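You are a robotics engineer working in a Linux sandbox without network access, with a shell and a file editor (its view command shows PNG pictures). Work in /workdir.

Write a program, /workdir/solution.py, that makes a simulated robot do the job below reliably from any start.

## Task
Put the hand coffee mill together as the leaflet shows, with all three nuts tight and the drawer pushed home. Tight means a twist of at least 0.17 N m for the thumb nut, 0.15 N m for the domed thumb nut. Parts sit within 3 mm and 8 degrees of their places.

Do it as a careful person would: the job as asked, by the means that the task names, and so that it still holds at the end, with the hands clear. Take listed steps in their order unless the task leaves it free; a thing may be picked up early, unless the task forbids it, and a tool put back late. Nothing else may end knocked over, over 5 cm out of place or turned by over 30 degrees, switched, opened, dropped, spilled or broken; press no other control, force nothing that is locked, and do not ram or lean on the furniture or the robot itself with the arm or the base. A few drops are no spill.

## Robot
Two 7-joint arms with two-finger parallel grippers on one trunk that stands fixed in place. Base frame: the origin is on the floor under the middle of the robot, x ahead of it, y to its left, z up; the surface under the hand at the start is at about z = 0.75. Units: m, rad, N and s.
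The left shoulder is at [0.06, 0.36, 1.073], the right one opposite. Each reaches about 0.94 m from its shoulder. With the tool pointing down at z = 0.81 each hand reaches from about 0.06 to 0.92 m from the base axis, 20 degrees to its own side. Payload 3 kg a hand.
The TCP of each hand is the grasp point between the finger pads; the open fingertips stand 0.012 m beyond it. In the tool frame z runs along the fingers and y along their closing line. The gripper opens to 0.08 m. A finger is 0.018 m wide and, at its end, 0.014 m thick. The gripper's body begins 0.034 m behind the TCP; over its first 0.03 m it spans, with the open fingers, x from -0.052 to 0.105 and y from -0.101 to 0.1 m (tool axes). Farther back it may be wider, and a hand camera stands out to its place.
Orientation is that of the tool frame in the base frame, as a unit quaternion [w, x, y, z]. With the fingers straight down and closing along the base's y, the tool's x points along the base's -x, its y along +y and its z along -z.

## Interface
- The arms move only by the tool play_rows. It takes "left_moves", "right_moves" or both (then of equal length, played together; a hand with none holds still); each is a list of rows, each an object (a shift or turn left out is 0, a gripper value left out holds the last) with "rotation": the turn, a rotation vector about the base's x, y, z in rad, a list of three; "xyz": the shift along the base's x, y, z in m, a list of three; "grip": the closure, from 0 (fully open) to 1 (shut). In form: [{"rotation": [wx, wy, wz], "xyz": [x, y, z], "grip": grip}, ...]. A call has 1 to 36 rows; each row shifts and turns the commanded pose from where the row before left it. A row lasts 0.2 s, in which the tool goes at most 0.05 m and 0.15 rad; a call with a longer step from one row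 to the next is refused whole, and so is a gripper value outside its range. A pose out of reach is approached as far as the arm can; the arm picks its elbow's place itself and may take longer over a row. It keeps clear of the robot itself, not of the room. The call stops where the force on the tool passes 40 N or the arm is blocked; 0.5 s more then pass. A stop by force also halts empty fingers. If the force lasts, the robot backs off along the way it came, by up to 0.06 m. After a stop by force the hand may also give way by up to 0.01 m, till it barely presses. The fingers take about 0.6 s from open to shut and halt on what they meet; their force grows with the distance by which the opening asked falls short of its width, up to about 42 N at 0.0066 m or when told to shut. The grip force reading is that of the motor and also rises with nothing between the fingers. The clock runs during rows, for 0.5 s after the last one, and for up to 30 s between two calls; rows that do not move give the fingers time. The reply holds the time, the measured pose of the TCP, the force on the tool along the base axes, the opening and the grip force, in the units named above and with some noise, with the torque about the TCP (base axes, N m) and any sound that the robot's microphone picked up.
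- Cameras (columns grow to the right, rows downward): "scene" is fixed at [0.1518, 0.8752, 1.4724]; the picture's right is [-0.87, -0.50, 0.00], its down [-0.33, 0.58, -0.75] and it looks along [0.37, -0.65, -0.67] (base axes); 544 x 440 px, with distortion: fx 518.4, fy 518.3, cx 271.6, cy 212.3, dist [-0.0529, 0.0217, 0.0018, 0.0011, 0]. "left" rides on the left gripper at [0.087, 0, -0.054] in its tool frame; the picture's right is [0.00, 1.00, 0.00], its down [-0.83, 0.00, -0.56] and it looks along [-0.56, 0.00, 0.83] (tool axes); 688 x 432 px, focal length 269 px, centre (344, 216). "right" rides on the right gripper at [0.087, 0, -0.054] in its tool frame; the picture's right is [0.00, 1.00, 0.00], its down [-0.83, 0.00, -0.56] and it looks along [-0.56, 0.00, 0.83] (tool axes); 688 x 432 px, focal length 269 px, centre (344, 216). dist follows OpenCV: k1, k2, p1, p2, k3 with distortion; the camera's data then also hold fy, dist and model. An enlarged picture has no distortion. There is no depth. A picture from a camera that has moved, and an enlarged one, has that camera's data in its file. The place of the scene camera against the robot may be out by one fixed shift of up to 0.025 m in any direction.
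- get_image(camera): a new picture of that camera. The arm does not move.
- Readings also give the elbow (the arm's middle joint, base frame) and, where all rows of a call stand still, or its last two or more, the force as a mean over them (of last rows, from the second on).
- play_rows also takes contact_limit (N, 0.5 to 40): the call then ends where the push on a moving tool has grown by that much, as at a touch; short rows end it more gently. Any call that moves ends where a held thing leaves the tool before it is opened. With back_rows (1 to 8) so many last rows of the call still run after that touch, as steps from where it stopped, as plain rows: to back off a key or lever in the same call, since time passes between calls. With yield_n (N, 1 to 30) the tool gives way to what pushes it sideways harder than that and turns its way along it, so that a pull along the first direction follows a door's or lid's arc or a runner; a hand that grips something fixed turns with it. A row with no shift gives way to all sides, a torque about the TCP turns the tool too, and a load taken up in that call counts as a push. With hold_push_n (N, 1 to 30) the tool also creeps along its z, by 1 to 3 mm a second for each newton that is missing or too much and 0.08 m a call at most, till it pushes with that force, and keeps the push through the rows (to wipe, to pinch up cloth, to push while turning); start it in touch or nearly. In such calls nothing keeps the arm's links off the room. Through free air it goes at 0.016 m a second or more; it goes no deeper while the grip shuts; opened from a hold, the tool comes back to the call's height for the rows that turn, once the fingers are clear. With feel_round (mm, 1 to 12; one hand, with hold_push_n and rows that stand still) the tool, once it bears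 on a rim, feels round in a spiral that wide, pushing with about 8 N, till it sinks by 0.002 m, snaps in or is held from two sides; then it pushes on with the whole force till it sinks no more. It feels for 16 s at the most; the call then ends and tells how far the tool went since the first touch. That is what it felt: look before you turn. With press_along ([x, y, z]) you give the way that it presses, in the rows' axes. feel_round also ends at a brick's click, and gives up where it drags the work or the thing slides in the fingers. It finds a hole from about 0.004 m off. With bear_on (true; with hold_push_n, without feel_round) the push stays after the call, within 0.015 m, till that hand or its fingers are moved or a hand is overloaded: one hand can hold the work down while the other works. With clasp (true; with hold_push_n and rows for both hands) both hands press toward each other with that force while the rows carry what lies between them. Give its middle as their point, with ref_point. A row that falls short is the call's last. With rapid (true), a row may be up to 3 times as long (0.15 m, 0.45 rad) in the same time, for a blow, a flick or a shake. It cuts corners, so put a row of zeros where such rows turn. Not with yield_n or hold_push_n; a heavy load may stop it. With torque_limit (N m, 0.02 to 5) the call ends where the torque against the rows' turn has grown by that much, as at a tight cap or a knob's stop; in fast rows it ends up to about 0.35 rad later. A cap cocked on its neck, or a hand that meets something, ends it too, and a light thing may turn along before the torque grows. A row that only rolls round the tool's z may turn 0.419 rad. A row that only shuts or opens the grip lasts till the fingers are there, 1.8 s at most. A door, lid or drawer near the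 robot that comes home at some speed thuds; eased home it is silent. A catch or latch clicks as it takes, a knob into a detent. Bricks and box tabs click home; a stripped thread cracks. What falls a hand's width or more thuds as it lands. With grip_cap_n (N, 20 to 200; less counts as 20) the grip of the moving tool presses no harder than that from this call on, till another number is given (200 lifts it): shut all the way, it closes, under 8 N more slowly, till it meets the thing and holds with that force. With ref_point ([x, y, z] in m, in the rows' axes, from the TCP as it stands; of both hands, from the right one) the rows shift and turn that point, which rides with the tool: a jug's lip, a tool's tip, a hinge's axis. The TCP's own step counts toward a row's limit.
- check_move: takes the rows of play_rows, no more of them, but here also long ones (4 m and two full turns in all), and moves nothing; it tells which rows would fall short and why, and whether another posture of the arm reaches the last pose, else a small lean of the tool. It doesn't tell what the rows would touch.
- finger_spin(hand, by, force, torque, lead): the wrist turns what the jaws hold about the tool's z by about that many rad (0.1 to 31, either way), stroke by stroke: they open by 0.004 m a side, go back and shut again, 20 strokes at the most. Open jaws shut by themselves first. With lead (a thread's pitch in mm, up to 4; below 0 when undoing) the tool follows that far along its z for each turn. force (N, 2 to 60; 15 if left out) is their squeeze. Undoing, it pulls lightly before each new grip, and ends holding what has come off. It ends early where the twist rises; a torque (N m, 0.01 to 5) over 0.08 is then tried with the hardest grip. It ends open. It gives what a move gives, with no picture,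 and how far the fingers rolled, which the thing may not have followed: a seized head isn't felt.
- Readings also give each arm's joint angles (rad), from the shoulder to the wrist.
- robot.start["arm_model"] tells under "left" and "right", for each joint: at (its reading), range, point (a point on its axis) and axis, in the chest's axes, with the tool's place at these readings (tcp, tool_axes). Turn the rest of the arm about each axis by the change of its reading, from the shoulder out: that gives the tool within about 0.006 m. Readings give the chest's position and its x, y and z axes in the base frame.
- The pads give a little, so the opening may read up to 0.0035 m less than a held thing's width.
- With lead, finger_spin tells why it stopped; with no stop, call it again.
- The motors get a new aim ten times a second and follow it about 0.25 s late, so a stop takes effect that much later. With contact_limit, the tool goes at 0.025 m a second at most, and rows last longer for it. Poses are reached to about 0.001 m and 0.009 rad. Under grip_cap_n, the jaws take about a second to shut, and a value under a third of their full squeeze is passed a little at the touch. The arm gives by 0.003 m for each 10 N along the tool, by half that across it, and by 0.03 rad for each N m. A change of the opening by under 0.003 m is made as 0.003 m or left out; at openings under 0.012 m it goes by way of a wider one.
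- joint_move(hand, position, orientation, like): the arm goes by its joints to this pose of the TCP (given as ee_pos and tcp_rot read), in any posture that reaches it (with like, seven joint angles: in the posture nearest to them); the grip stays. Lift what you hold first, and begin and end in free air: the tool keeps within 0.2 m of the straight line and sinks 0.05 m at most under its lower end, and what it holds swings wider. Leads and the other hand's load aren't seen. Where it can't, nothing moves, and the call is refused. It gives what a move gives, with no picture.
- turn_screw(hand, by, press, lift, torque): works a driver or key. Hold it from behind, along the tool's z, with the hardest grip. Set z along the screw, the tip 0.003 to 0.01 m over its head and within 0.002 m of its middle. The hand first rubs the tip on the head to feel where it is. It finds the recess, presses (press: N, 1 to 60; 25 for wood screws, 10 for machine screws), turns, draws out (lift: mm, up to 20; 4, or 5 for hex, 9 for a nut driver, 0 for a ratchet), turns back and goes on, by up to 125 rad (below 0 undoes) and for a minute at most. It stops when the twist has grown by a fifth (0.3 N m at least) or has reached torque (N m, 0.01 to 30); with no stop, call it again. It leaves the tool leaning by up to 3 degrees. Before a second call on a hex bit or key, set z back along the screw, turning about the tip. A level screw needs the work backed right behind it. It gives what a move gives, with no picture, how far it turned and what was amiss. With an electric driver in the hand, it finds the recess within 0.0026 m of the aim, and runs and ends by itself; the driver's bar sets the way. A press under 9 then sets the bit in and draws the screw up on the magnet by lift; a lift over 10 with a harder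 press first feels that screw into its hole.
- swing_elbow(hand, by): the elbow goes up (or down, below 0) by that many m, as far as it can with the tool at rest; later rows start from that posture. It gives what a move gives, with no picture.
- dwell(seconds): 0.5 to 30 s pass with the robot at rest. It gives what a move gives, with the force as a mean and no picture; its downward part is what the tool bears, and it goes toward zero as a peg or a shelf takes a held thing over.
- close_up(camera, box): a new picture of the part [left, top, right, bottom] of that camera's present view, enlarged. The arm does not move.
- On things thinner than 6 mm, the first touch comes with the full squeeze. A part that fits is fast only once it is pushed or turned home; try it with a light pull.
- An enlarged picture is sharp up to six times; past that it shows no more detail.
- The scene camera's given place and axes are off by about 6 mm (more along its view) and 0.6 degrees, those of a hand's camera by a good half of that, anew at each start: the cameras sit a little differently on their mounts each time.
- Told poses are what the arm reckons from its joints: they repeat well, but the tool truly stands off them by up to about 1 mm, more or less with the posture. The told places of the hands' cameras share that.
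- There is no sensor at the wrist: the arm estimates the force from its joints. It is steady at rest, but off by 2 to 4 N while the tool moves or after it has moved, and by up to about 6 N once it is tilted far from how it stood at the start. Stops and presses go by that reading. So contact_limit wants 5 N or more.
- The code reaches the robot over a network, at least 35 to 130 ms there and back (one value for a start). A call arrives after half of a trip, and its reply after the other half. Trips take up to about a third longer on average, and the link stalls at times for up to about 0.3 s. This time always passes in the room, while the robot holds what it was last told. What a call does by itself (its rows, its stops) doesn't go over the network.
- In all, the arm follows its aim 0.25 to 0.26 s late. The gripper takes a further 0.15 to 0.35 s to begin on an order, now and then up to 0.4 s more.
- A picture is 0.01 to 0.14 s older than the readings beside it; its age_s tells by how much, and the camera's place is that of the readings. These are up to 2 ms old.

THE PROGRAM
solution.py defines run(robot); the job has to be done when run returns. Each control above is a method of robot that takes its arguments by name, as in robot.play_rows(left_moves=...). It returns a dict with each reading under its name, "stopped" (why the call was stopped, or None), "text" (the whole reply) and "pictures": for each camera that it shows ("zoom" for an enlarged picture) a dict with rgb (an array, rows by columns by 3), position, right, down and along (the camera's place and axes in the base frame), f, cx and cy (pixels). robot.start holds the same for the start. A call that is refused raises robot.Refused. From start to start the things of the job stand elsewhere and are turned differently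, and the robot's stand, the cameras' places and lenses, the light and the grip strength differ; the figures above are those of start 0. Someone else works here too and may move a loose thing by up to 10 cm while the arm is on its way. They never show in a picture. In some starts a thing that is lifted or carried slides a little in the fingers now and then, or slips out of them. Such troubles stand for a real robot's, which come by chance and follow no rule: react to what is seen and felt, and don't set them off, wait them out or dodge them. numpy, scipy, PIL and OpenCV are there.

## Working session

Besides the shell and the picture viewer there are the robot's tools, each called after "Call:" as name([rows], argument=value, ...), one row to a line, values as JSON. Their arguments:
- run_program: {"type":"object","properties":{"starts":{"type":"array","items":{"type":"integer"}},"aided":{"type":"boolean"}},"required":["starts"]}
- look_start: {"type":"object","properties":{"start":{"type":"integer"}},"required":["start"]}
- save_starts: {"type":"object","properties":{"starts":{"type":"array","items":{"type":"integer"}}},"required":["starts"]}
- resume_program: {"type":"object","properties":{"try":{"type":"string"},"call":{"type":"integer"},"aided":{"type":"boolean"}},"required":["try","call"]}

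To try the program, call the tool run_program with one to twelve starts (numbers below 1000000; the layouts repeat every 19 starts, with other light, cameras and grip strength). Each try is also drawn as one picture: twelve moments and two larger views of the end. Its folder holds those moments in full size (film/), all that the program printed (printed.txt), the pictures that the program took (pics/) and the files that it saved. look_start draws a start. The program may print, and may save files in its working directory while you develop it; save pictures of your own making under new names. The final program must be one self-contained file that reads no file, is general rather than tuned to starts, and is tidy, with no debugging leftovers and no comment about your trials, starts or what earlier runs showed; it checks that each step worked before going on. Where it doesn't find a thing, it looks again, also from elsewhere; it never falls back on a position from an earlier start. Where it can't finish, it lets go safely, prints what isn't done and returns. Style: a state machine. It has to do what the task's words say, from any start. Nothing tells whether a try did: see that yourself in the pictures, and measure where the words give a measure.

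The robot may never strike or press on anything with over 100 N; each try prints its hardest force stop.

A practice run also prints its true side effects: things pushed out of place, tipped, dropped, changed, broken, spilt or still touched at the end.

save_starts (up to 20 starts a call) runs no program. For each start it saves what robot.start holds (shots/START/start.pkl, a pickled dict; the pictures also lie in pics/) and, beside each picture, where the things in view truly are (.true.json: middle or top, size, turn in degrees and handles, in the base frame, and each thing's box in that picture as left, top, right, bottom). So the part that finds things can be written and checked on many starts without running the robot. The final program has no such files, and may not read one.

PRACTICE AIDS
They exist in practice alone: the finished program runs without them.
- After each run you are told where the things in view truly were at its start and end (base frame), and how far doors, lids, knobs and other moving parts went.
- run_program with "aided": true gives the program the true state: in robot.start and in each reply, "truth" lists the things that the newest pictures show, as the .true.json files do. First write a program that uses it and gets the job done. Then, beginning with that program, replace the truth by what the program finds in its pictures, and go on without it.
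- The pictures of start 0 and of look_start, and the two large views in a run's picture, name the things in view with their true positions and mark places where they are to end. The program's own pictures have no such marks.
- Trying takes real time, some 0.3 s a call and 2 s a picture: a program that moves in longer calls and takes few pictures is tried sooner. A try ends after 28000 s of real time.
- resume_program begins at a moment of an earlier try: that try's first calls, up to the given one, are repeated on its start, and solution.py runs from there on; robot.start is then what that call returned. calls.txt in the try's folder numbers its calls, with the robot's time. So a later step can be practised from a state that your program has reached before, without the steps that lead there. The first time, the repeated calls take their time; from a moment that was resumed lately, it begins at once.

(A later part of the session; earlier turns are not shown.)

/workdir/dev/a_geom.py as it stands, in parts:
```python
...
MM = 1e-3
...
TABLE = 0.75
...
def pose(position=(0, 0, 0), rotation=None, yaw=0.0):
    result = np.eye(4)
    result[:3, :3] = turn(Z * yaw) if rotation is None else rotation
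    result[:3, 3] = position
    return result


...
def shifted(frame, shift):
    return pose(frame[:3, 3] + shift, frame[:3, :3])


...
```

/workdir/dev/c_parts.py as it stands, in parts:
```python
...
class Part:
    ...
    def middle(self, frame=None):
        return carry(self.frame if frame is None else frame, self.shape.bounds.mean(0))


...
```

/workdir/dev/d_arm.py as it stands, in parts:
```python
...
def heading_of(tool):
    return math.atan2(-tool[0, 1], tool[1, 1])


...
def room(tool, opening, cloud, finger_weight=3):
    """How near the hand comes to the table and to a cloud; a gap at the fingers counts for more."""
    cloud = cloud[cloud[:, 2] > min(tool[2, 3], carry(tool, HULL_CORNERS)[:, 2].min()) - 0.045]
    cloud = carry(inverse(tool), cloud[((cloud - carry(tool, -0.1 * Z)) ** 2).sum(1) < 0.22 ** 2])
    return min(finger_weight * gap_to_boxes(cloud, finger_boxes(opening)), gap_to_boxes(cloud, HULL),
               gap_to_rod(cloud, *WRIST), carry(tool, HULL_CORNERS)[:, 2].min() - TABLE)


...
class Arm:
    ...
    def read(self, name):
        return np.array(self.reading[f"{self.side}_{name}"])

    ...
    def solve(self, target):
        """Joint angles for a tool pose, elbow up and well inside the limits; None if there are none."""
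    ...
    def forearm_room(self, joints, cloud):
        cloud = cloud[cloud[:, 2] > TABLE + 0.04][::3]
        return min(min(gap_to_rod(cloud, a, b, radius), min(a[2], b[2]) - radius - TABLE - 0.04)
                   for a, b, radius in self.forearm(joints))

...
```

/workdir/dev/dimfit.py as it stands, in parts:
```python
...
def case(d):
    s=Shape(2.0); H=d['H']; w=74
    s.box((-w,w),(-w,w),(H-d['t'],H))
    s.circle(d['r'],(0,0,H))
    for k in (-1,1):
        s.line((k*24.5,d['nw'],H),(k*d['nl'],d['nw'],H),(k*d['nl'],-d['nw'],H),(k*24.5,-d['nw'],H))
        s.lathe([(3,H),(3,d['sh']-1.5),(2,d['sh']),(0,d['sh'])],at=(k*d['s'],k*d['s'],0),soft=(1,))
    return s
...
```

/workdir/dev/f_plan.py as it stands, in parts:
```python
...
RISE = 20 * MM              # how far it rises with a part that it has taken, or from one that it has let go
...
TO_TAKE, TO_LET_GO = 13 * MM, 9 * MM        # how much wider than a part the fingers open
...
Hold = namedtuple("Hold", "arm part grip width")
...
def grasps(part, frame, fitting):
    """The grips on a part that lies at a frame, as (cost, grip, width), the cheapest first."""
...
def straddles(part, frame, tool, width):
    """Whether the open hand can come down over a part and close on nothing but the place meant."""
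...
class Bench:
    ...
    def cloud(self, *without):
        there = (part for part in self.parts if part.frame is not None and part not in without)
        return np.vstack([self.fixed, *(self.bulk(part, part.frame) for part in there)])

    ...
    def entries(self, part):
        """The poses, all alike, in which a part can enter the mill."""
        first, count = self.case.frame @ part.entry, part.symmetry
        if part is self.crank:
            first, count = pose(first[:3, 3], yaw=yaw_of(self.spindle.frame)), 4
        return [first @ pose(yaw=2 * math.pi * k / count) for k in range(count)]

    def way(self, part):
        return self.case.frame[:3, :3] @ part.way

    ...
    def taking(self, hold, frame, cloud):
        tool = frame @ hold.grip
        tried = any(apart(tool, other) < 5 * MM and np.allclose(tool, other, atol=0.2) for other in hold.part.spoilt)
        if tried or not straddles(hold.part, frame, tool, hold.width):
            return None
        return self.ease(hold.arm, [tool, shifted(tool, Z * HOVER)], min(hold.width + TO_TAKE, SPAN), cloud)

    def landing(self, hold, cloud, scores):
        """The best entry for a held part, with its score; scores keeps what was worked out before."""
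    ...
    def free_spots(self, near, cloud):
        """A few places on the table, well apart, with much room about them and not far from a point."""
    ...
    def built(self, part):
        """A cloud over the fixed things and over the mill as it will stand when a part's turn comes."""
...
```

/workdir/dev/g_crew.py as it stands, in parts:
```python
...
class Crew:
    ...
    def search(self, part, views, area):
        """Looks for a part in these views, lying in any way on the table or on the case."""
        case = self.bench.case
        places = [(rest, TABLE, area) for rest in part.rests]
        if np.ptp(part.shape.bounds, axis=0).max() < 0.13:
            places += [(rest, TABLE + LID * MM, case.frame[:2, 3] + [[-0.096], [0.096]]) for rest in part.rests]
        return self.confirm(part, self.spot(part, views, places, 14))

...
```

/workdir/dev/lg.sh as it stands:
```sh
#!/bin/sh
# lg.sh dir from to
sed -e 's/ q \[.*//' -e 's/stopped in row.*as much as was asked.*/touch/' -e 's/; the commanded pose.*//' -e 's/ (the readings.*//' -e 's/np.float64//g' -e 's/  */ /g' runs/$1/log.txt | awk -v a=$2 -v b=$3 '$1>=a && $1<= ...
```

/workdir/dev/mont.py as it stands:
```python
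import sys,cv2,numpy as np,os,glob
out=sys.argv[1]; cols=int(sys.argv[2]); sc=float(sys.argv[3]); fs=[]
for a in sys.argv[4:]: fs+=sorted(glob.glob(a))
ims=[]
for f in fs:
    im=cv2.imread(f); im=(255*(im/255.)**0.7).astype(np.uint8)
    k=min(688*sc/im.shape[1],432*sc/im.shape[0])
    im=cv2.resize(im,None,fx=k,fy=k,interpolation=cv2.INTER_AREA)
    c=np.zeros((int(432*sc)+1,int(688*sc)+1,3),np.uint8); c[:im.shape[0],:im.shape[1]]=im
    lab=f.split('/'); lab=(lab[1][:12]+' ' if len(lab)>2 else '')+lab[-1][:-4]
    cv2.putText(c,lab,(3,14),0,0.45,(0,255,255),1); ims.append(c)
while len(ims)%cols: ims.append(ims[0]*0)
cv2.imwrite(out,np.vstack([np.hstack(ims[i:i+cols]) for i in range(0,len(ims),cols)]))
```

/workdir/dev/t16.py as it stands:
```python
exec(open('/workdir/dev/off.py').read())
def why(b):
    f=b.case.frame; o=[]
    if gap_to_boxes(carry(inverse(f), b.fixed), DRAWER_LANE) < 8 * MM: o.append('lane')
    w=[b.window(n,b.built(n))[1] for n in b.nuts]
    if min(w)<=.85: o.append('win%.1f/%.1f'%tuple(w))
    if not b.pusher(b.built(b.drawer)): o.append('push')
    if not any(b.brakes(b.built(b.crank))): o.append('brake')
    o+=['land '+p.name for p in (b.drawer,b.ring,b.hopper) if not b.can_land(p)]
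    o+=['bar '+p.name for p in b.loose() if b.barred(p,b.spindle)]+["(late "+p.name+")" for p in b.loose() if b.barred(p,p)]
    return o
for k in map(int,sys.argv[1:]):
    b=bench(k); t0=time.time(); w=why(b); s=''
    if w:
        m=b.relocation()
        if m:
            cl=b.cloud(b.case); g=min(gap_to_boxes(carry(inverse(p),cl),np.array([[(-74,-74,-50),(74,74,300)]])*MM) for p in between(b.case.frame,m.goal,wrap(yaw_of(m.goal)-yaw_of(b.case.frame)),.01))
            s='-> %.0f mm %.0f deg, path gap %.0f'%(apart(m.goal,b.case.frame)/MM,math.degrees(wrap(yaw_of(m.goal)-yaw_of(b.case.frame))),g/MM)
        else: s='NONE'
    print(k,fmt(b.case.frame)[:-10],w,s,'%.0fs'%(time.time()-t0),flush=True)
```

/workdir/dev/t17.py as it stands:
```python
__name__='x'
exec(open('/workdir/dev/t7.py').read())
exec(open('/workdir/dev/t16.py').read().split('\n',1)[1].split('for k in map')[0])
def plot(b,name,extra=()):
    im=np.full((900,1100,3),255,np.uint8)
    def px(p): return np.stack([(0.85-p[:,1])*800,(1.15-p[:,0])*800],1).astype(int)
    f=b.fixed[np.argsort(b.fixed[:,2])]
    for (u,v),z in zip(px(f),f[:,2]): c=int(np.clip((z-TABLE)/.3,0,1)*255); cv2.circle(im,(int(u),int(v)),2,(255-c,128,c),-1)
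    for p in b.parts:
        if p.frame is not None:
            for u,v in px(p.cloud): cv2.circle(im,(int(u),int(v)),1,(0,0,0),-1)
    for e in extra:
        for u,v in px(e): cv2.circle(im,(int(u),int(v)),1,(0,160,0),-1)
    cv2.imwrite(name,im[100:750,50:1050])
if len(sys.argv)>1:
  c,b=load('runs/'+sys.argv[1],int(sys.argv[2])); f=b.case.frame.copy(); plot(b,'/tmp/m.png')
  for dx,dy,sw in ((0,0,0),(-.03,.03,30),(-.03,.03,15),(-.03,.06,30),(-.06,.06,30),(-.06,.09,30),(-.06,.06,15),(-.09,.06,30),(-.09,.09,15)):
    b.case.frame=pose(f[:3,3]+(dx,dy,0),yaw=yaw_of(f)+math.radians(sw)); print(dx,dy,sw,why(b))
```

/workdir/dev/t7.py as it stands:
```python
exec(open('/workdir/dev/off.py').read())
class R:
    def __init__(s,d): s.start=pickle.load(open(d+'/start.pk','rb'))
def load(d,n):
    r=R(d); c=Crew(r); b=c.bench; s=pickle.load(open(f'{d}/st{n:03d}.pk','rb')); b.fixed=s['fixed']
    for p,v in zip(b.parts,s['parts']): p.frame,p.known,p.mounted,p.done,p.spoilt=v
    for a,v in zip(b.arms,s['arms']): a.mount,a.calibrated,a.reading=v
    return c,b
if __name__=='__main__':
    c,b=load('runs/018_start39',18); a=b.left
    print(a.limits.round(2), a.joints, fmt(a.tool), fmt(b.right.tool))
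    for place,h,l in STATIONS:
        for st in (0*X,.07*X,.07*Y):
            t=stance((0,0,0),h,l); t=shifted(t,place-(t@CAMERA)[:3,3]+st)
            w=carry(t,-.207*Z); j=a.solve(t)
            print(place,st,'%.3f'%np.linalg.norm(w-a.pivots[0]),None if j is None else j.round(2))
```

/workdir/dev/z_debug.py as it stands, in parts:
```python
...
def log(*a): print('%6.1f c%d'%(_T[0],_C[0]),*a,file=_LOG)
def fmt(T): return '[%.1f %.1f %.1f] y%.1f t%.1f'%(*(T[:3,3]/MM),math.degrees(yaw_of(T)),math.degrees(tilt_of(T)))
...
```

```bash
cd /workdir && t=$(grep "GRASP drawer" runs/023_start49/log.txt | head -1 | awk '{print $1-1}'); dev/lg.sh 023_start49 $t $(python3 -c "print($t+130)") 180; grep -n "call .*40\|force on the tool pass\|blocked" runs/023_start{49,51,54,64}/log.txt | cut -c1-260
```

```text
 848.3 c529 PLAN domed nut
 848.3 c529 move right drawer at [562.0 -53.5 750.1] y-28.2 t0.1 h1.1>1.0 lean -0.50>-0.50 fit cpu 0.2
 848.3 c529 GRASP drawer
 859.1 c532 call joint_move 5.0s None 
 872.5 c540 calib right [-1.79 0.53 0.28] [0.0008 0.0023 0.002 ] met 0.66 [496.7 200.0 749.9] y-35.7 t0.0
 879.4 c542 fit d152 sight drawer met 0.65 d [ 1.6 0.3 -0.2] [ 0.2 -0. -0.1] [563.6 -53.1 749.9] y-28.3 t0.3
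 882.0 c544 feel short -0.3 F [1.3, 0.0, 2.3] side [-0.1 -0.2 -0.3]
 885.6 c548 grip 4.3
 886.7 c550 fit d153 sight drawer met 0.72 d [-0.6 0.5 1. ] [ 0.4 -0.7 0.5] [563.0 -52.8 770.5] y-27.8 t1.0
 886.7 c550 CARRY drawer
 893.3 c552 call joint_move 2.1s None 
 899.0 c553 SEAT drawer
 899.0 c554 fit d154 sight drawer met 0.27 d [ 1.3 1. -0.4] [-0.1 -0.4 -0.2] rel [-1.4 -188.1 12.7] y-0.3 t0.4
 899.0 c554 fit d155 sight drawer met 0.25 d [ 1. 0.4 -1.6] [ 0.1 -0.4 1.1] rel [-1.2 -188.7 11.4] y1.1 t0.3
 899.0 c554 SETBACK the drawer does not sit in the fingers as it should
 899.0 c554 RECOVER drawer
 900.0 c555 CARRY drawer
 907.1 c557 call joint_move 3.6s None 
 913.0 c558 SET_DOWN drawer
 913.0 c559 fit d156 sight drawer met 0.43 d [-0.6 0.3 1.8] [ 0.2 1. -0.7] rel [41.3 -144.6 15.3] y89.3 t0.8
 913.0 c559 fit d157 sight drawer met 0.33 d [-2.6 0.9 -0.3] [-2. 2.5 -0.3] rel [39.3 -145.4 13.2] y89.7 t2.7
 914.4 c560 feel short 11.4 F [0.4, -2.1, 0.7] side [ 0.1 -0.5 11.4]
 915.6 c561 grip 14.4
 916.9 c563 fit d158 sight drawer met 0.20 d [-0.7 0.2 0.6] [0. 0. 0.] rel [41.6 -145.1 0.6] y90.1 t0.0
 916.9 c563 fit d159 sight drawer met 0.49 d [-4.1 4.7 0. ] [-0. 0.2 8.1] rel [36.2 -143.5 0.1] y98.2 t0.2
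 916.9 c563 PLAN drawer
 916.9 c563 move left drawer at [442.5 62.3 750.0] y62.5 t0.2 h2.7>2.7 lean -0.00>0.00 to [439.6 -40.7 750.1] y62.5 t0.1 cpu 1.2
 916.9 c563 GRASP drawer
 929.4 c566 call joint_move 4.0s None 
 932.2 c568 fit d160 sight drawer met 0.62 d [ 0.6 0.3 -0.5] [ 0.1 -0.2 0.1] rel [36.5 -142.9 -0.4] y98.3 t0.1
 934.9 c570 feel short 0.2 F [1.2, 0.4, -0.5] side [-0.2 -1. 0.2]
 938.5 c574 grip 4.3
 939.5 c576 fit d161 sight drawer met 0.59 d [ 1.9 0.3 -0.9] [ 1.3 -0.4 0.2] rel [38.4 -141.5 18.6] y98.5 t1.4
 939.5 c576 CARRY drawer
 941.4 c577 SET_DOWN drawer
 941.4 c578 fit d162 sight drawer met 0.60 d [-0.2 0.1 -0.1] [ 0.1 -0.1 -0. ] [439.0 -40.8 764.2] y62.5 t0.2
 945.3 c582 feel short 0.3 F [1.0, -0.1, -0.6] side [-0.4 0. 0.3]
 946.3 c583 grip 14.4
 947.5 c585 fit d163 sight drawer met 0.63 d [-1.5 1. -0.1] [ 0. -0.1 0.6] [437.9 -41.1 749.9] y62.9 t0.1
 947.5 c585 PLAN drawer
 947.5 c585 move right drawer at [437.9 -41.1 749.9] y62.9 t0.1 h2.7>0.9 lean -0.50>-0.50 fit cpu 0.2
 947.5 c585 GRASP drawer
 959.9 c588 fit d164 sight drawer met 0.52 d [-5.5 2.1 -0.1] [ 0.2 0.2 -0.1] [432.4 -39.0 749.7] y62.9 t0.2
 959.9 c588 PLAN drawer
 959.9 c588 move right drawer at [432.4 -39.0 749.7] y62.9 t0.2 h2.7>0.9 lean -0.50>-0.50 fit cpu 0.2
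 959.9 c588 GRASP drawer
 961.3 c590 fit d165 sight drawer met 0.64 d [-1.7 0.7 -0. ] [-0. 0.1 0.1] [430.7 -38.3 749.7] y63.0 t0.2
 964.0 c592 feel short -0.2 F [0.7, -0.7, 0.9] side [ 0.9 0. -0.2]
 967.7 c596 grip 4.3
 968.8 c598 fit d166 sight drawer met 0.62 d [ 0.3 -0.2 0.4] [ 0.4 0.4 -0.5] [431.3 -38.5 769.9] y62.5 t0.8
 968.8 c598 CARRY drawer
 973.3 c599 SEAT drawer
 973.3 c600 fit d167 sight drawer met 0.23 d [ 0.1 0. -1.3] [-0.5 1. 0.1] rel [-0.3 -189.4 12.0] y0.0 t1.3
 973.3 c600 fit d168 sight drawer met 0.27 d [ 3.2 2.9 -1.3] [-1.6 -3.6 1.2] rel [0.6 -185.3 12.0] y1.2 t4.0
 973.3 c600 SETBACK the drawer does not sit in the fingers as it should
 973.3 c600 RECOVER drawer
 974.3 c601 CARRY drawer
runs/023_start49/log.txt:191: 558.9 c347    call play_rows 2.2s stopped in row 7 (left hand): the force on the tool passed its limit at 40 N (the readings are from after the stop); the commanded pose is now the measured one  q [0.26, 0.03, 0.09, 2.52, -0.04, 0
runs/023_start51/log.txt:378: 803.7 c625    call play_rows 1.1s stopped in row 2 (left hand): the force on the tool passed its limit at 40 N (the readings are from after the stop); the commanded pose is now the measured one  q [0.09, 0.34, 0.1, 2.66, -0.82, 0.
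runs/023_start54/log.txt:309: 785.9 c527    call play_rows 1.5s stopped in row 3 (left hand): the force on the tool passed its limit at 40 N (the readings are from after the stop); the commanded pose is now the measured one  q [-0.38, 0.37, 0.06, 2.58, 0.35, 0
runs/023_start64/log.txt:30: 166.1 c71    call play_rows 1.3s stopped in row 3 (left hand): the force on the tool passed its limit at 40 N (the readings are from after the stop); the commanded pose is now the measured one  q [0.87, 0.35, -0.14, 2.64, 0.14, 0.1
```

```bash
cd /workdir && python3 dev/mont.py /tmp/m.png 2 0.9 runs/023_start66/d156_drawer0.jpg runs/023_start66/d157_drawer0.jpg runs/023_start49/d153_drawer0.jpg runs/023_start49/d154_drawer0.jpg; grep -h "finger_force" -o runs/023_start66/calls.txt | head -1; head -3 runs/023_start66/calls.txt
```

```text
1 3.9 s play_rows
2 6.5 s play_rows
3 6.6 s get_image
```

View /tmp/m.png

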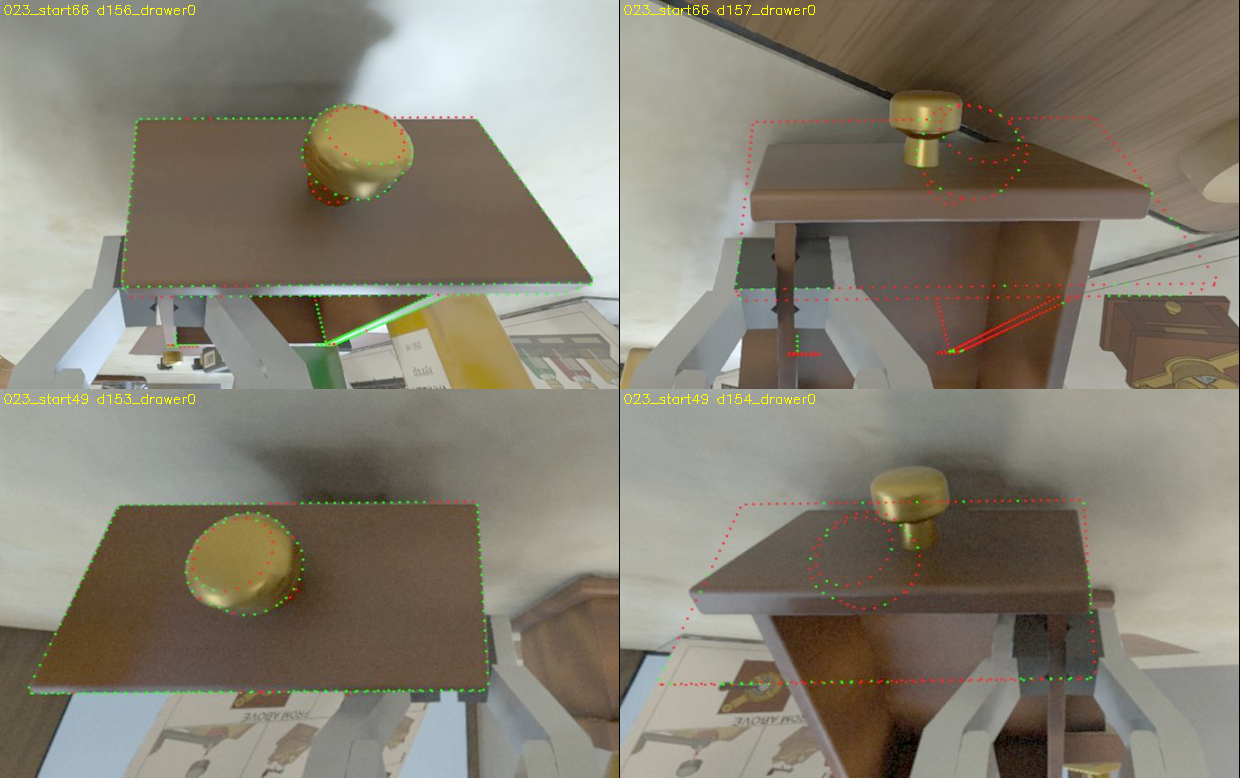

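```bash
cd /workdir && cat > dev/t21.py <<'EOF'
__name__='x'; sys_=__import__('sys'); args=sys_.argv[1:]; sys_.argv=sys_.argv[:1]
exec(open('/workdir/dev/t17.py').read())
import glob,re
for d in args:
    d='runs/'+d; L=open(d+'/log.txt').read().split('\n'); l=next(x for x in L if 'no hand can' in x); n=int(re.search(r' c(\d+)',l)[1])
    c,b=load(d,n); p=next(p for p in b.parts if not p.done); print('==',d,n,p.name,fmt(p.frame),'case',fmt(b.case.frame),'spoilt',len(p.spoilt),why(b) if 0 else '')
    plot(b,'/tmp/m_%s.png'%d[-2:]); cloud=b.cloud(p)
    for arm in b.arms:
        G=grasps(p,p.frame,False); tk=[Hold(arm,p,g,w) for _,g,w in G if b.taking(Hold(arm,p,g,w),p.frame,cloud)]
        sc={}; up=pose(Z*TABLE); ld=[(g,w) for _,g,w in grasps(p,up,True) if straddles(p,up,up@g,w) and b.landing(Hold(arm,p,g,w),cloud,sc)[0]]
        def nm(g): return '(%.0f %.0f l%.1f h%.1f)'%(g[0,3]/MM,g[1,3]/MM,math.atan2(g[2,0],-g[2,2]),heading_of(g))
        print(arm.side,'takes',len(tk),[nm(h.grip) for h in tk[:8]],'\n   lands',[nm(g) for g,w in ld])
    print('spots',np.round(b.free_spots(p.middle(),cloud),2).tolist())
EOF
OMP_NUM_THREADS=1 python3 dev/t21.py 023_start49 023_start50 023_start53 023_start54 && python3 dev/mont.py /tmp/m.png 2 0.7 /tmp/m_49.png /tmp/m_50.png /tmp/m_53.png /tmp/m_54.png
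```

```text
== runs/023_start49 616 drawer [395.0 -50.0 791.0] yaw 167.8 tilt 177.37 case [496.7 200.0 749.9] yaw -35.7 tilt 0.01 spoilt 0 
left takes 0 [] 
   lands []
right takes 0 [] 
   lands ['(38 18 l-0.3 h1.6)', '(-38 18 l-0.5 h1.6)', '(38 18 l-0.5 h1.6)']
spots [[0.4, -0.02], [0.5, -0.04], [0.66, 0.02], [0.38, 0.44]]
== runs/023_start50 760 drawer [546.4 132.2 786.1] yaw 79.1 tilt 179.67 case [644.4 264.9 749.8] yaw -47.4 tilt 0.02 spoilt 0 
left takes 0 [] 
   lands ['(38 18 l-0.3 h1.6)']
right takes 0 [] 
   lands ['(38 18 l-0.3 h1.6)', '(-38 18 l-0.5 h1.6)', '(38 18 l-0.5 h1.6)']
spots [[0.56, 0.02], [0.48, 0.08], [0.42, 0.16], [0.46, -0.02]]
== runs/023_start53 538 drawer [761.7 58.3 749.9] yaw -156.4 tilt 0.07 case [495.4 77.3 749.7] yaw -15.5 tilt 0.07 spoilt 0 
left takes 7 ['(38 18 l0.0 h1.6)', '(38 56 l0.0 h1.6)', '(-38 18 l-0.3 h1.6)', '(-38 56 l-0.3 h1.6)', '(-38 18 l-0.5 h1.6)', '(-38 18 l0.5 h-1.6)', '(-38 56 l-0.5 h1.6)'] 
   lands []
right takes 5 ['(38 56 l-0.0 h-1.6)', '(38 56 l0.0 h1.6)', '(38 18 l-0.3 h-1.6)', '(38 18 l0.3 h1.6)', '(-0 114 l0.3 h-0.0)'] 
   lands []
spots [[0.68, 0.26], [0.58, 0.3], [0.58, 0.4], [0.48, 0.34]]
== runs/023_start54 716 drawer [461.0 197.1 791.1] yaw -68.7 tilt 177.41 case [633.4 305.7 750.0] yaw 0.3 tilt 0.01 spoilt 0 
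left takes 0 [] 
   lands []
right takes 0 [] 
   lands ['(-38 18 l-0.5 h1.6)', '(38 18 l-0.5 h1.6)']
spots [[0.4, 0.18], [0.46, 0.1], [0.4, 0.28], [0.38, 0.04]]
```

View /tmp/m.png

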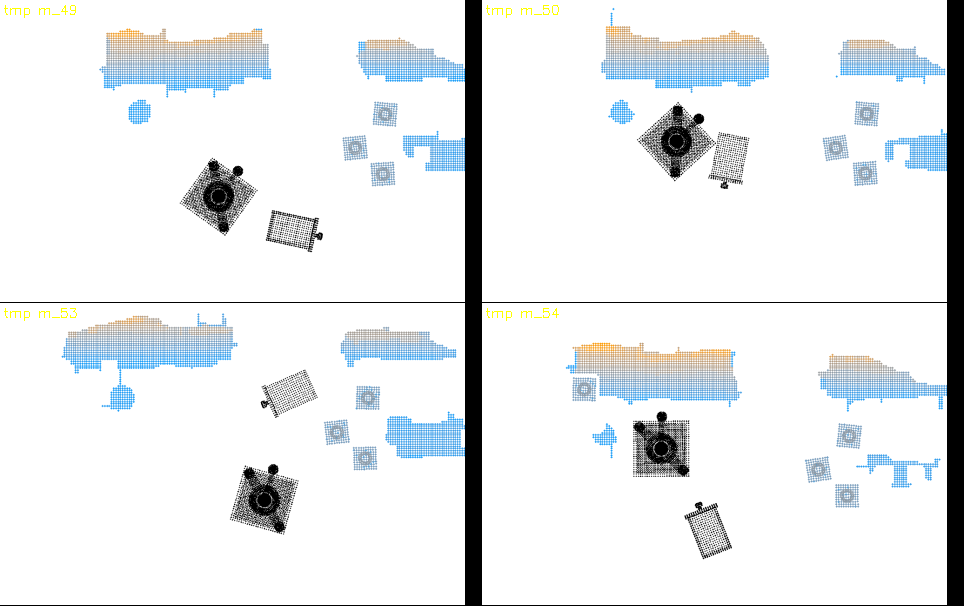

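```bash
cd /workdir && dev/lg.sh 023_start54 1040 1125 220 | head -30; echo; grep -n "PLAN case" -A1 runs/023_start53/log.txt | cut -c1-200; grep "SET_DOWN case" -A8 runs/023_start53/log.txt | cut -c1-150; cat > dev/t22.py <<'EOF'
__name__='x'; sys_=__import__('sys'); sys_.argv=sys_.argv[:1]
exec(open('/workdir/dev/t17.py').read())
c,b=load('runs/023_start53',538); p=b.drawer; print(why(b)); up=pose(Z*TABLE)
for cloud in (b.cloud(p),b.built(p)):
  for arm in b.arms:
    for _,g,w in grasps(p,up,True):
        if straddles(p,up,up@g,w):
            t=b.entries(p)[0]@g; back=b.way(p)*.078
            T=[shifted(t,x) for x in (0*Z,Z*RISE,back,back+Z*.03)]; Q=[arm.solve(x) for x in T]
            if room(t,w+TO_LET_GO,cloud)>0: print(arm.side,'(%.0f %.0f l%.1f h%.1f)'%(g[0,3]/MM,g[1,3]/MM,math.atan2(g[2,0],-g[2,2]),heading_of(g)),[round(room(x,w+TO_LET_GO,cloud)*1e3,1) for x in T],[None if q is None else round(arm.forearm_room(q,cloud)*1e3) for q in Q])
EOF
OMP_NUM_THREADS=1 python3 dev/t22.py | sed 's/np.float64//g'
```

```text
1043.8 c673 fit d193 sight_case case met 0.72 d [0.1 0.3 0.3] [ 0. -0. -0.] [631.4 306.4 750.3] y0.4 t0.0
1043.8 c674 fit d194 sight domed met 0.72 d [ 0.1 0.1 -0.1] [ 0. -0. -0.] rel [0.1 0.1 159.9] y-0.4 t0.0
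1049.7 c679 fit d195 sight_case case met 0.79 d [-0.2 0. -0.2] [ 0. -0. 0.] [631.2 306.5 750.2] y0.4 t0.0
1049.7 c680 fit d196 sight domed met 0.70 d [ 0.7 0.3 -0.8] [-0.2 0.3 -0. ] rel [0.7 0.3 159.1] y-0.4 t0.4
1055.5 c685 fit d197 sight_case case met 0.76 d [-0.1 -0.1 0. ] [ 0.1 0. -0.1] [631.1 306.4 750.2] y0.3 t0.1
1055.5 c686 fit d198 sight domed met 0.66 d [1.2 0.5 0.4] [-0.2 0.4 -0. ] rel [1.2 0.5 159.5] y-0.3 t0.5
1061.2 c691 fit d199 sight crank met 0.56 d [ 0.5 0.1 -0.2] [-0. 0.3 -1.2] rel [0.8 -0.0 149.9] y-1.2 t0.5
1062.6 c692 PLAN domed nut
1062.6 c692 move right drawer at [492.8 111.5 750.2] y114.5 t0.1 h-2.7>1.6 lean -0.50>-0.50 fit cpu 0.2
1062.6 c692 GRASP drawer
1073.9 c695 call joint_move 5.0s None 
1082.5 c701 call swing_elbow 1.1s None 
1083.8 c704 calib right [-0.81 0.48 3.99] [ 0.0011 -0.0002 0.0001] met 0.65 [633.4 305.7 750.0] y0.3 t0.0
1089.6 c706 call swing_elbow 1.2s None 
1089.6 c707 fit d200 sight drawer met 0.11 d [-1.2 0.5 -0.3] [0. 0. 1.7] [491.7 112.0 749.9] y116.3 t0.1
1089.6 c707 fit d201 sight drawer met 0.12 d [-2.6 -0.1 1.2] [-0.1 -0. 2.6] [490.2 111.4 751.4] y117.1 t0.0
1089.6 c707 PLAN drawer
1089.6 c707 FIND drawer
1107.4 c712 spot drawer 0.40 [461.3 196.5 790.2] y-69.2 t177.1 | 0.40 [461.0 197.4 749.5] y111.3 t0.0 | 0.26 [467.3 181.2 791.5] y-69.1 t177.0 tint [[0.37, -0.18], [0.3, -0.18]]
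1121.3 c716 fit d202 examine drawer met 0.47 d [-0.3 0.7 0.9] [-0. 0.4 0.5] [461.0 197.1 791.1] y-68.7 t177.4
1121.3 c716 PLAN drawer
1121.3 c716 SETBACK no hand can get at it
1121.3 c716 RECOVER drawer
1121.3 c716 PLAN drawer
1121.3 c716 FIND drawer

18:  64.3 c46 PLAN case
19-  64.3 c46   move left case at [500.2 75.0 749.4] y10.1 t0.1 h0.2>-0.3 lean -0.00>0.00 to [500.2 75.0 750.0] y-19.9 t0.0 cpu 7.8
--
31: 115.3 c65 PLAN case
32: 115.3 c65 PLAN case
33- 115.3 c65   move left spindle at [613.4 434.6 748.4] y-0.0 t0.1 h-1.8>-2.2 lean 0.00>0.00 fit cpu 0.3
 109.6 c57 SET_DOWN case
 109.6 c58    fit d002 sight case met 0.82 d [-0.4  0.  -0.7] [-0.   0.1 -0.1] [500.3 76.0 765.0] y-19.8 t0.9
 113.0 c62    feel short 0.8 F [-1.0, 0.2, -7.1] side [0.5 0.1 0.8]
 114.2 c63    grip 60.6
 115.3 c65    fit d003 sight case met 0.85 d [ 0.1 -0.4  0.3] [ 0.1 -0.   0.1] [500.7 74.5 750.3] y-19.6 t0.1
 115.3 c65 PLAN case
 115.3 c65 PLAN case
 115.3 c65   move left spindle at [613.4 434.6 748.4] y-0.0 t0.1 h-1.8>-2.2 lean 0.00>0.00 fit cpu 0.3
 115.3 c65 GRASP spindle
['land drawer']
left (38 18 l-0.3 h1.6) [(8.2), (11.3), (2.8), (11.5)] [None, None, None, None]
left (-38 18 l-0.5 h1.6) [(3.4), (19.3), (29.2), (30.0)] [None, None, None, None]
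left (38 18 l-0.5 h1.6) [(16.4), (19.3), (2.8), (6.3)] [None, None, None, None]
right (38 18 l-0.3 h1.6) [(8.2), (11.3), (2.8), (11.5)] [100, 112, 132, 154]
right (-38 18 l-0.5 h1.6) [(3.4), (19.3), (29.2), (30.0)] [None, None, None, None]
right (38 18 l-0.5 h1.6) [(16.4), (19.3), (2.8), (6.3)] [92, 103, 142, 161]
left (38 18 l-0.3 h1.6) [(8.2), (11.7), (2.8), (11.5)] [None, None, None, None]
left (38 18 l-0.5 h1.6) [(16.4), (19.5), (2.8), (6.3)] [None, None, None, None]
right (38 18 l-0.3 h1.6) [(8.2), (11.7), (2.8), (11.5)] [96, 108, 127, 150]
right (38 18 l-0.5 h1.6) [(16.4), (19.5), (2.8), (6.3)] [88, 99, 139, 157]
```

```bash
cd /workdir && t=$(grep "GRASP collar" runs/023_start51/log.txt | head -1 | awk '{print $1-1}'); dev/lg.sh 023_start51 $t $(python3 -c "print($t+42)") 150 | grep -v sight_case
```

```text
 580.8 c370 PLAN second thumb nut
 580.8 c370 move left collar at [537.6 294.4 748.8] y-0.0 t0.0 h-1.0>-2.4 lean -0.30>-0.30 fit cpu 0.9
 580.8 c370 GRASP collar
 585.3 c372 fit d100 sight collar met 0.88 d [0.3 0.5 1. ] [-0. 0. -0.] rel [-118.1 -103.6 0.5] y77.1 t0.1
 587.7 c374 feel short -0.1 F [-0.9, -1.0, 1.3] side [ 0.1 -0.2 -0.1]
 591.6 c378 grip 30.7
 592.5 c380 fit d101 sight collar met 0.88 d [-0.1 -0. 0.3] [-0. 0.1 0. ] rel [-118.2 -104.1 20.1] y77.1 t0.1
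 592.5 c380 CARRY collar
 596.2 c381 SEAT collar
 596.2 c382 fit d102 sight collar met 0.87 d [-0.5 -1.1 -0.5] [ 0.3 -0.7 -0. ] rel [1.3 -0.2 175.2] y0.1 t0.6
 596.2 c384 square d104 [(0.75), (0.76), (0.6), (0.75)] [1.2 -0.1 154.8] y149.9 t0.0
 601.1 c388 feel short 9.7 F [-0.6, -1.8, 2.3] side [ 0.7 -0.3 9.7]
 602.0 c390 fit d105 sight collar met 0.86 d [-0.1 -0.1 -0.2] [-0.2 0.3 0. ] rel [0.7 -0.5 175.4] y-0.2 t0.3
 602.0 c392 square d107 [(0.75), (0.61), (0.59), (0.75)] [1.0 0.4 154.9] y-124.7 t0.0
 606.6 c396 feel short 9.7 F [-1.6, 0.2, 1.5] side [0.5 0.3 9.7]
 607.7 c398 fit d108 sight collar met 0.82 d [-0. -0.2 0.5] [-0.7 0.7 0. ] rel [1.2 -0.3 175.4] y0.2 t1.0
 607.7 c400 square d110 [(0.74), (0.75), (0.6), (0.74)] [0.8 0.5 154.8] y-121.1 t0.0
 612.5 c404 feel short 9.8 F [-1.6, -1.2, 2.0] side [-0.3 -0.6 9.8]
 613.4 c406 fit d111 sight collar met 0.84 d [ 0.3 0.1 -0.3] [-0.6 0.5 -0. ] rel [0.2 2.0 175.4] y0.2 t0.9
 613.4 c408 square d113 [(0.74), (0.61), (0.6), (0.75)] [1.0 0.7 154.8] y-34.0 t0.0
 618.1 c412 feel short 9.6 F [-2.0, -0.6, 1.7] side [ 0.1 -1. 9.6]
 619.1 c414 fit d114 sight collar met 0.89 d [-0.1 0.1 0.2] [ 0. -0.2 -0. ] rel [0.6 0.3 175.5] y-0.2 t0.4
 619.1 c416 square d116 [(0.75), (0.76), (0.59), (0.75)] [1.2 0.6 154.7] y-28.4 t0.0
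```

```bash
cd /workdir && dev/lg.sh 023_start51 735 900 150 | grep -v sight_case | tail -75
```

```text
 737.9 c558 feel short 2.0 F [-1.3, -0.4, 2.0] side [-0.1 0. 2. ]
 739.0 c559 grip 41.0
 740.7 c561 CHECK collar
 740.7 c563 fit d162 sight collar met 0.83 d [ 0.6 -0.2 0.1] [-0.3 -0.1 0. ] rel [1.0 0.2 142.1] y-0.4 t0.1
 740.7 c563 PLAN collar
 740.7 c563 move left crank at [722.4 -14.4 748.5] y79.6 t0.1 h-1.8>-1.8 lean 0.30>0.30 to [412.1 177.0 750.0] y79.6 t0.0 cpu 1.1
 740.7 c563 GRASP crank
 744.8 c565 fit d163 sight crank met 0.64 d [-0.4 0.4 0.6] [-0. -0. -0.4] [722.0 -14.0 749.1] y79.2 t0.1
 747.2 c567 feel short 0.2 F [-0.8, -1.5, 0.9] side [0.5 0.1 0.1]
 750.5 c571 grip 11.2
 751.5 c573 fit d164 sight crank met 0.74 d [ 0.1 -0.1 0.4] [-0.2 0.2 -0.2] [721.8 -13.9 770.1] y79.0 t0.4
 751.5 c573 CARRY crank
 755.7 c574 SET_DOWN crank
 755.7 c575 fit d165 sight crank met 0.73 d [-0.4 -0.1 0.1] [0. 0.6 0.2] [411.6 177.2 763.5] y79.9 t0.9
 759.6 c579 feel short 0.8 F [-1.6, -2.1, -1.1] side [-0.5 -0.3 0.8]
 761.0 c580 grip 20.2
 762.2 c582 fit d166 sight crank met 0.64 d [-0.2 0.1 -0.9] [ 0. -0. -0.2] [411.2 177.1 749.1] y79.0 t0.0
 762.2 c582 PLAN crank
 762.2 c582 move left crank at [411.2 177.1 749.1] y79.0 t0.0 h1.4>-1.9 lean 0.30>0.30 fit cpu 0.2
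 762.2 c582 GRASP crank
 767.9 c584 fit d167 sight crank met 0.72 d [-0.7 0.8 -0.4] [-0. 0. 0.1] [410.5 177.9 748.7] y79.1 t0.0
 770.3 c586 feel short 0.5 F [-1.4, -1.1, 1.9] side [-0.3 -0.2 0.5]
 773.6 c590 grip 11.2
 774.6 c592 fit d168 sight crank met 0.78 d [-1.2 0.4 1.1] [ 1.7 -0.4 -0.3] [409.4 178.0 768.2] y79.0 t1.7
 774.6 c592 CARRY crank
 781.4 c593 SEAT crank
 781.4 c594 fit d169 sight crank met 0.70 d [-0.9 -0. 2.1] [ 2.8 -1.1 0.5] rel [0.5 0.5 176.8] y-32.0 t2.8
 781.4 c596 square d171 [(0.69), (0.64), (0.64), (0.7)] [-0.2 0.9 154.7] y53.2 t0.0
 785.4 c600 feel short 9.4 F [-2.2, -1.3, -1.4] side [ 0.6 -0.3 9.4]
 786.1 c602 fit d172 sight crank met 0.67 d [-0.5 -0.3 1.3] [ 3. -0.9 -0.1] rel [-0.2 0.0 176.3] y-36.9 t2.7
 786.1 c604 square d174 [(0.67), (0.67), (0.59), (0.68)] [-0.2 1.0 154.7] y147.2 t0.0
 790.1 c608 feel short 8.8 F [-2.7, -1.6, -1.9] side [ 1. -0.3 8.8]
 790.8 c610 fit d175 sight crank met 0.57 d [ 0.1 -0.5 1.2] [ 3.4 -0.7 -0.2] rel [-0.0 0.7 176.1] y-32.9 t3.7
 790.8 c612 square d177 [(0.84), (0.84), (0.83), (0.84)] [1.1 0.4 154.8] y147.5 t0.0
 794.9 c616 feel short 6.9 F [-1.3, -1.6, -0.8] side [ 0.5 -0.4 6.9]
 795.6 c618 fit d178 sight crank met 0.37 d [ 0.1 0.4 -2. ] [ 0.1 -0.4 0.5] rel [0.2 1.0 174.1] y-32.1 t0.2
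 795.6 c618 fit d179 sight crank met 0.38 d [ 1. 2.7 -1. ] [ 2. -0.7 0.2] rel [-1.9 2.4 175.1] y-32.4 t2.1
 795.6 c618 SETBACK the crank does not sit in the fingers as it should
 795.6 c618 RECOVER crank
 796.9 c619 CARRY crank
 800.0 c620 SET_DOWN crank
 800.0 c621 fit d180 sight crank met 0.49 d [-0. 0.4 2.9] [ 3.5 -0.6 -0.3] [433.3 262.0 767.0] y-109.1 t3.6
 803.7 c625 call play_rows 1.1s stopped in row 2 (left hand): the force on the tool passed its limit at 40 N
 803.7 c625 feel short 2.4 F [-1.9, -2.1, -1.8] side [0.1 0.6 2.4]
 805.2 c626 grip 20.5
 806.3 c628 fit d181 sight crank met 0.70 d [ 0.4 1.7 -0.3] [ 0. -0. 0.6] [433.8 263.7 749.7] y-108.0 t0.0
 806.3 c628 PLAN crank
 806.3 c628 move left crank at [433.8 263.7 749.7] y-108.0 t0.0 h-1.9>-1.9 lean -0.30>-0.30 fit cpu 0.2
 806.3 c628 GRASP crank
 808.0 c630 fit d182 sight crank met 0.71 d [ 0.1 -0.5 0.3] [ 0. 0. -0.] [433.9 263.2 750.0] y-108.0 t0.1
 810.6 c632 feel short 0.5 F [-1.7, -2.3, 1.6] side [ 0. -0. 0.5]
 814.1 c636 grip 11.2
 815.0 c638 fit d183 sight crank met 0.76 d [-0.1 -0.5 0.5] [-0.1 0.4 -0.2] [433.9 263.1 770.2] y-108.2 t0.3
 815.0 c638 CARRY crank
 818.5 c639 SEAT crank
 818.5 c640 fit d184 sight crank met 0.73 d [0.5 0.3 0.5] [ 1.7 -0.7 -0. ] rel [-0.2 0.5 175.5] y-32.4 t2.0
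 818.5 c642 square d186 [(0.81), (0.81), (0.8), (0.81)] [1.0 0.6 154.8] y147.2 t0.0
 822.4 c646 feel short 0.6 F [-2.2, -1.3, 0.4] side [ 0.4 -0.6 0.6]
 822.4 c647 fit d187 sight crank met 0.75 d [-0. 0.1 -0.2] [ 0.1 -0. -0. ] rel [1.6 0.9 162.4] y-33.0 t0.2
 822.4 c649 square d189 [(0.85), (0.8), (0.81), (0.81)] [0.8 0.2 154.8] y146.6 t0.0
 826.2 c653 feel short 0.9 F [-0.8, -1.9, 2.3] side [-0.3 -0.1 0.9]
 827.3 c654 grip 20.2
 829.0 c656 CHECK crank
 829.0 c658 fit d191 sight crank met 0.41 d [ 0. -1.1 1.9] [ 1. -0.1 -0.5] rel [2.0 -0.4 151.6] y-33.9 t0.5
 829.0 c658 fit d192 sight crank met 0.38 d [-0.2 -2.3 1.1] [-3.3 0.2 -1.8] rel [3.1 -0.9 150.8] y-35.3 t3.8
 829.0 c658 SETBACK the crank does not sit in its place
 829.0 c658 RECOVER crank
 829.0 c658 PLAN crank
 829.0 c658 FIND crank
 840.4 c662 spot crank 0.24 [813.1 186.2 759.7] y88.6 t69.1 | 0.23 [710.5 271.3 846.8] y-74.0 t69.1 | 0.21 [812.9 304.8 759.9] y-88.5 t69.1 tint [[0.0
 854.4 c666 fit d193 examine crank met 0.34 d [ 0.4 3.4 -1.3] [ 0.8 -4.4 0.1] rel [47.2 140.9 9.6] y165.2 t64.7
 859.7 c670 fit d194 examine crank met 0.16 d [3.1 2.9 1.2] [ 1.3 7.2 -0.4] rel [-58.1 63.1 99.2] y1.7 t75.8
 865.5 c674 fit d195 examine crank met 0.29 d [-1.5 -0.1 2.1] [-4.7 -2.9 -1.1] rel [-65.3 165.3 13.1] y-12.8 t66.2
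 881.0 c682 call joint_move 4.3s None 
 890.7 c688 spot crank 0.15 [536.9 368.2 755.8] y-2.2 t69.2 | 0.14 [686.3 370.0 756.6] y-176.7 t69.1 | 0.12 [745.9 370.7 756.8] y-176.7 t69.1 tint [[0
```

```bash
cd /workdir && dev/lg.sh 023_start51 596 740 150 | grep -v "sight_case\|sight collar\|square" | cut -c1-130; python3 dev/mont.py /tmp/m.png 2 0.9 runs/023_start51/d102_collar0.jpg runs/023_start51/d104_square0.jpg runs/023_start51/d191_crank0.jpg runs/023_start51/d189_square0.jpg
```

```text
 596.2 c381 SEAT collar
 601.1 c388 feel short 9.7 F [-0.6, -1.8, 2.3] side [ 0.7 -0.3 9.7]
 606.6 c396 feel short 9.7 F [-1.6, 0.2, 1.5] side [0.5 0.3 9.7]
 612.5 c404 feel short 9.8 F [-1.6, -1.2, 2.0] side [-0.3 -0.6 9.8]
 618.1 c412 feel short 9.6 F [-2.0, -0.6, 1.7] side [ 0.1 -1. 9.6]
 623.9 c420 feel short 10.1 F [-0.2, -1.3, 1.9] side [ 0.2 -0.5 10. ]
 629.4 c428 feel short 9.9 F [-0.8, -1.9, 2.6] side [-0.3 -0.2 9.9]
 634.7 c436 feel short 19.2 F [-1.4, -1.4, 1.8] side [ 0.3 -0.4 19.3]
 640.5 c444 feel short 8.6 F [-0.9, -1.4, -0.4] side [0. 0.5 8.6]
 641.4 c445 SETBACK the collar will not go in
 641.4 c445 RECOVER collar
 642.1 c446 CARRY collar
 645.6 c447 SET_DOWN collar
 649.4 c452 feel short 1.1 F [-2.4, -0.3, 4.9] side [0.1 0. 1.1]
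 650.5 c453 grip 41.3
 651.7 c455 PLAN collar
 651.7 c455 move left collar at [419.1 219.9 750.3] y-76.7 t0.0 h-1.6>-1.6 lean 0.00>-0.00 fit cpu 0.3
 651.7 c455 GRASP collar
 656.9 c459 feel short -0.6 F [-1.0, -1.8, 0.0] side [ 0.5 -0.3 -0.5]
 660.7 c463 grip 31.4
 661.7 c465 CARRY collar
 665.1 c466 SEAT collar
 669.8 c473 feel short 9.7 F [-1.1, -2.2, 1.2] side [ 0. -0.1 9.7]
 675.5 c481 feel short 9.4 F [-0.5, -1.0, 1.1] side [ 0.6 -0.4 9.4]
 681.3 c489 feel short 9.6 F [-0.5, -1.0, 1.1] side [ 0.5 -0.6 9.6]
 686.9 c497 feel short 9.7 F [-0.9, -1.0, 0.2] side [ 0.9 -0.2 9.7]
 692.9 c505 feel short 9.2 F [-1.3, -1.0, 0.8] side [ 0.2 -0.5 9.2]
 698.7 c513 feel short 9.0 F [-1.7, -0.5, -0.6] side [ 0.5 -0.1 9. ]
 704.0 c521 feel short 19.1 F [-1.1, -1.7, 0.7] side [ 0.3 -0. 19.1]
 709.5 c529 feel short 9.4 F [-1.3, -1.0, 1.4] side [-0.2 -0.3 9.4]
 710.4 c530 SETBACK the collar will not go in
 710.4 c530 RECOVER collar
 711.1 c531 CARRY collar
 714.5 c532 SET_DOWN collar
 718.0 c537 feel short 1.3 F [-1.7, 0.2, 5.8] side [0.2 0.6 1.3]
 719.5 c538 grip 41.0
 720.7 c540 PLAN collar
 720.7 c540 move left collar at [419.4 220.5 749.7] y-76.7 t0.0 h-1.6>-1.6 lean -0.00>-0.00 fit cpu 0.4
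 720.7 c540 GRASP collar
 725.0 c544 feel short 0.4 F [-0.8, -1.2, 0.1] side [ 0.1 -0.2 0.4]
 728.9 c548 grip 31.0
 729.8 c550 CARRY collar
 733.3 c551 SEAT collar
 737.9 c558 feel short 2.0 F [-1.3, -0.4, 2.0] side [-0.1 0. 2. ]
 739.0 c559 grip 41.0
```

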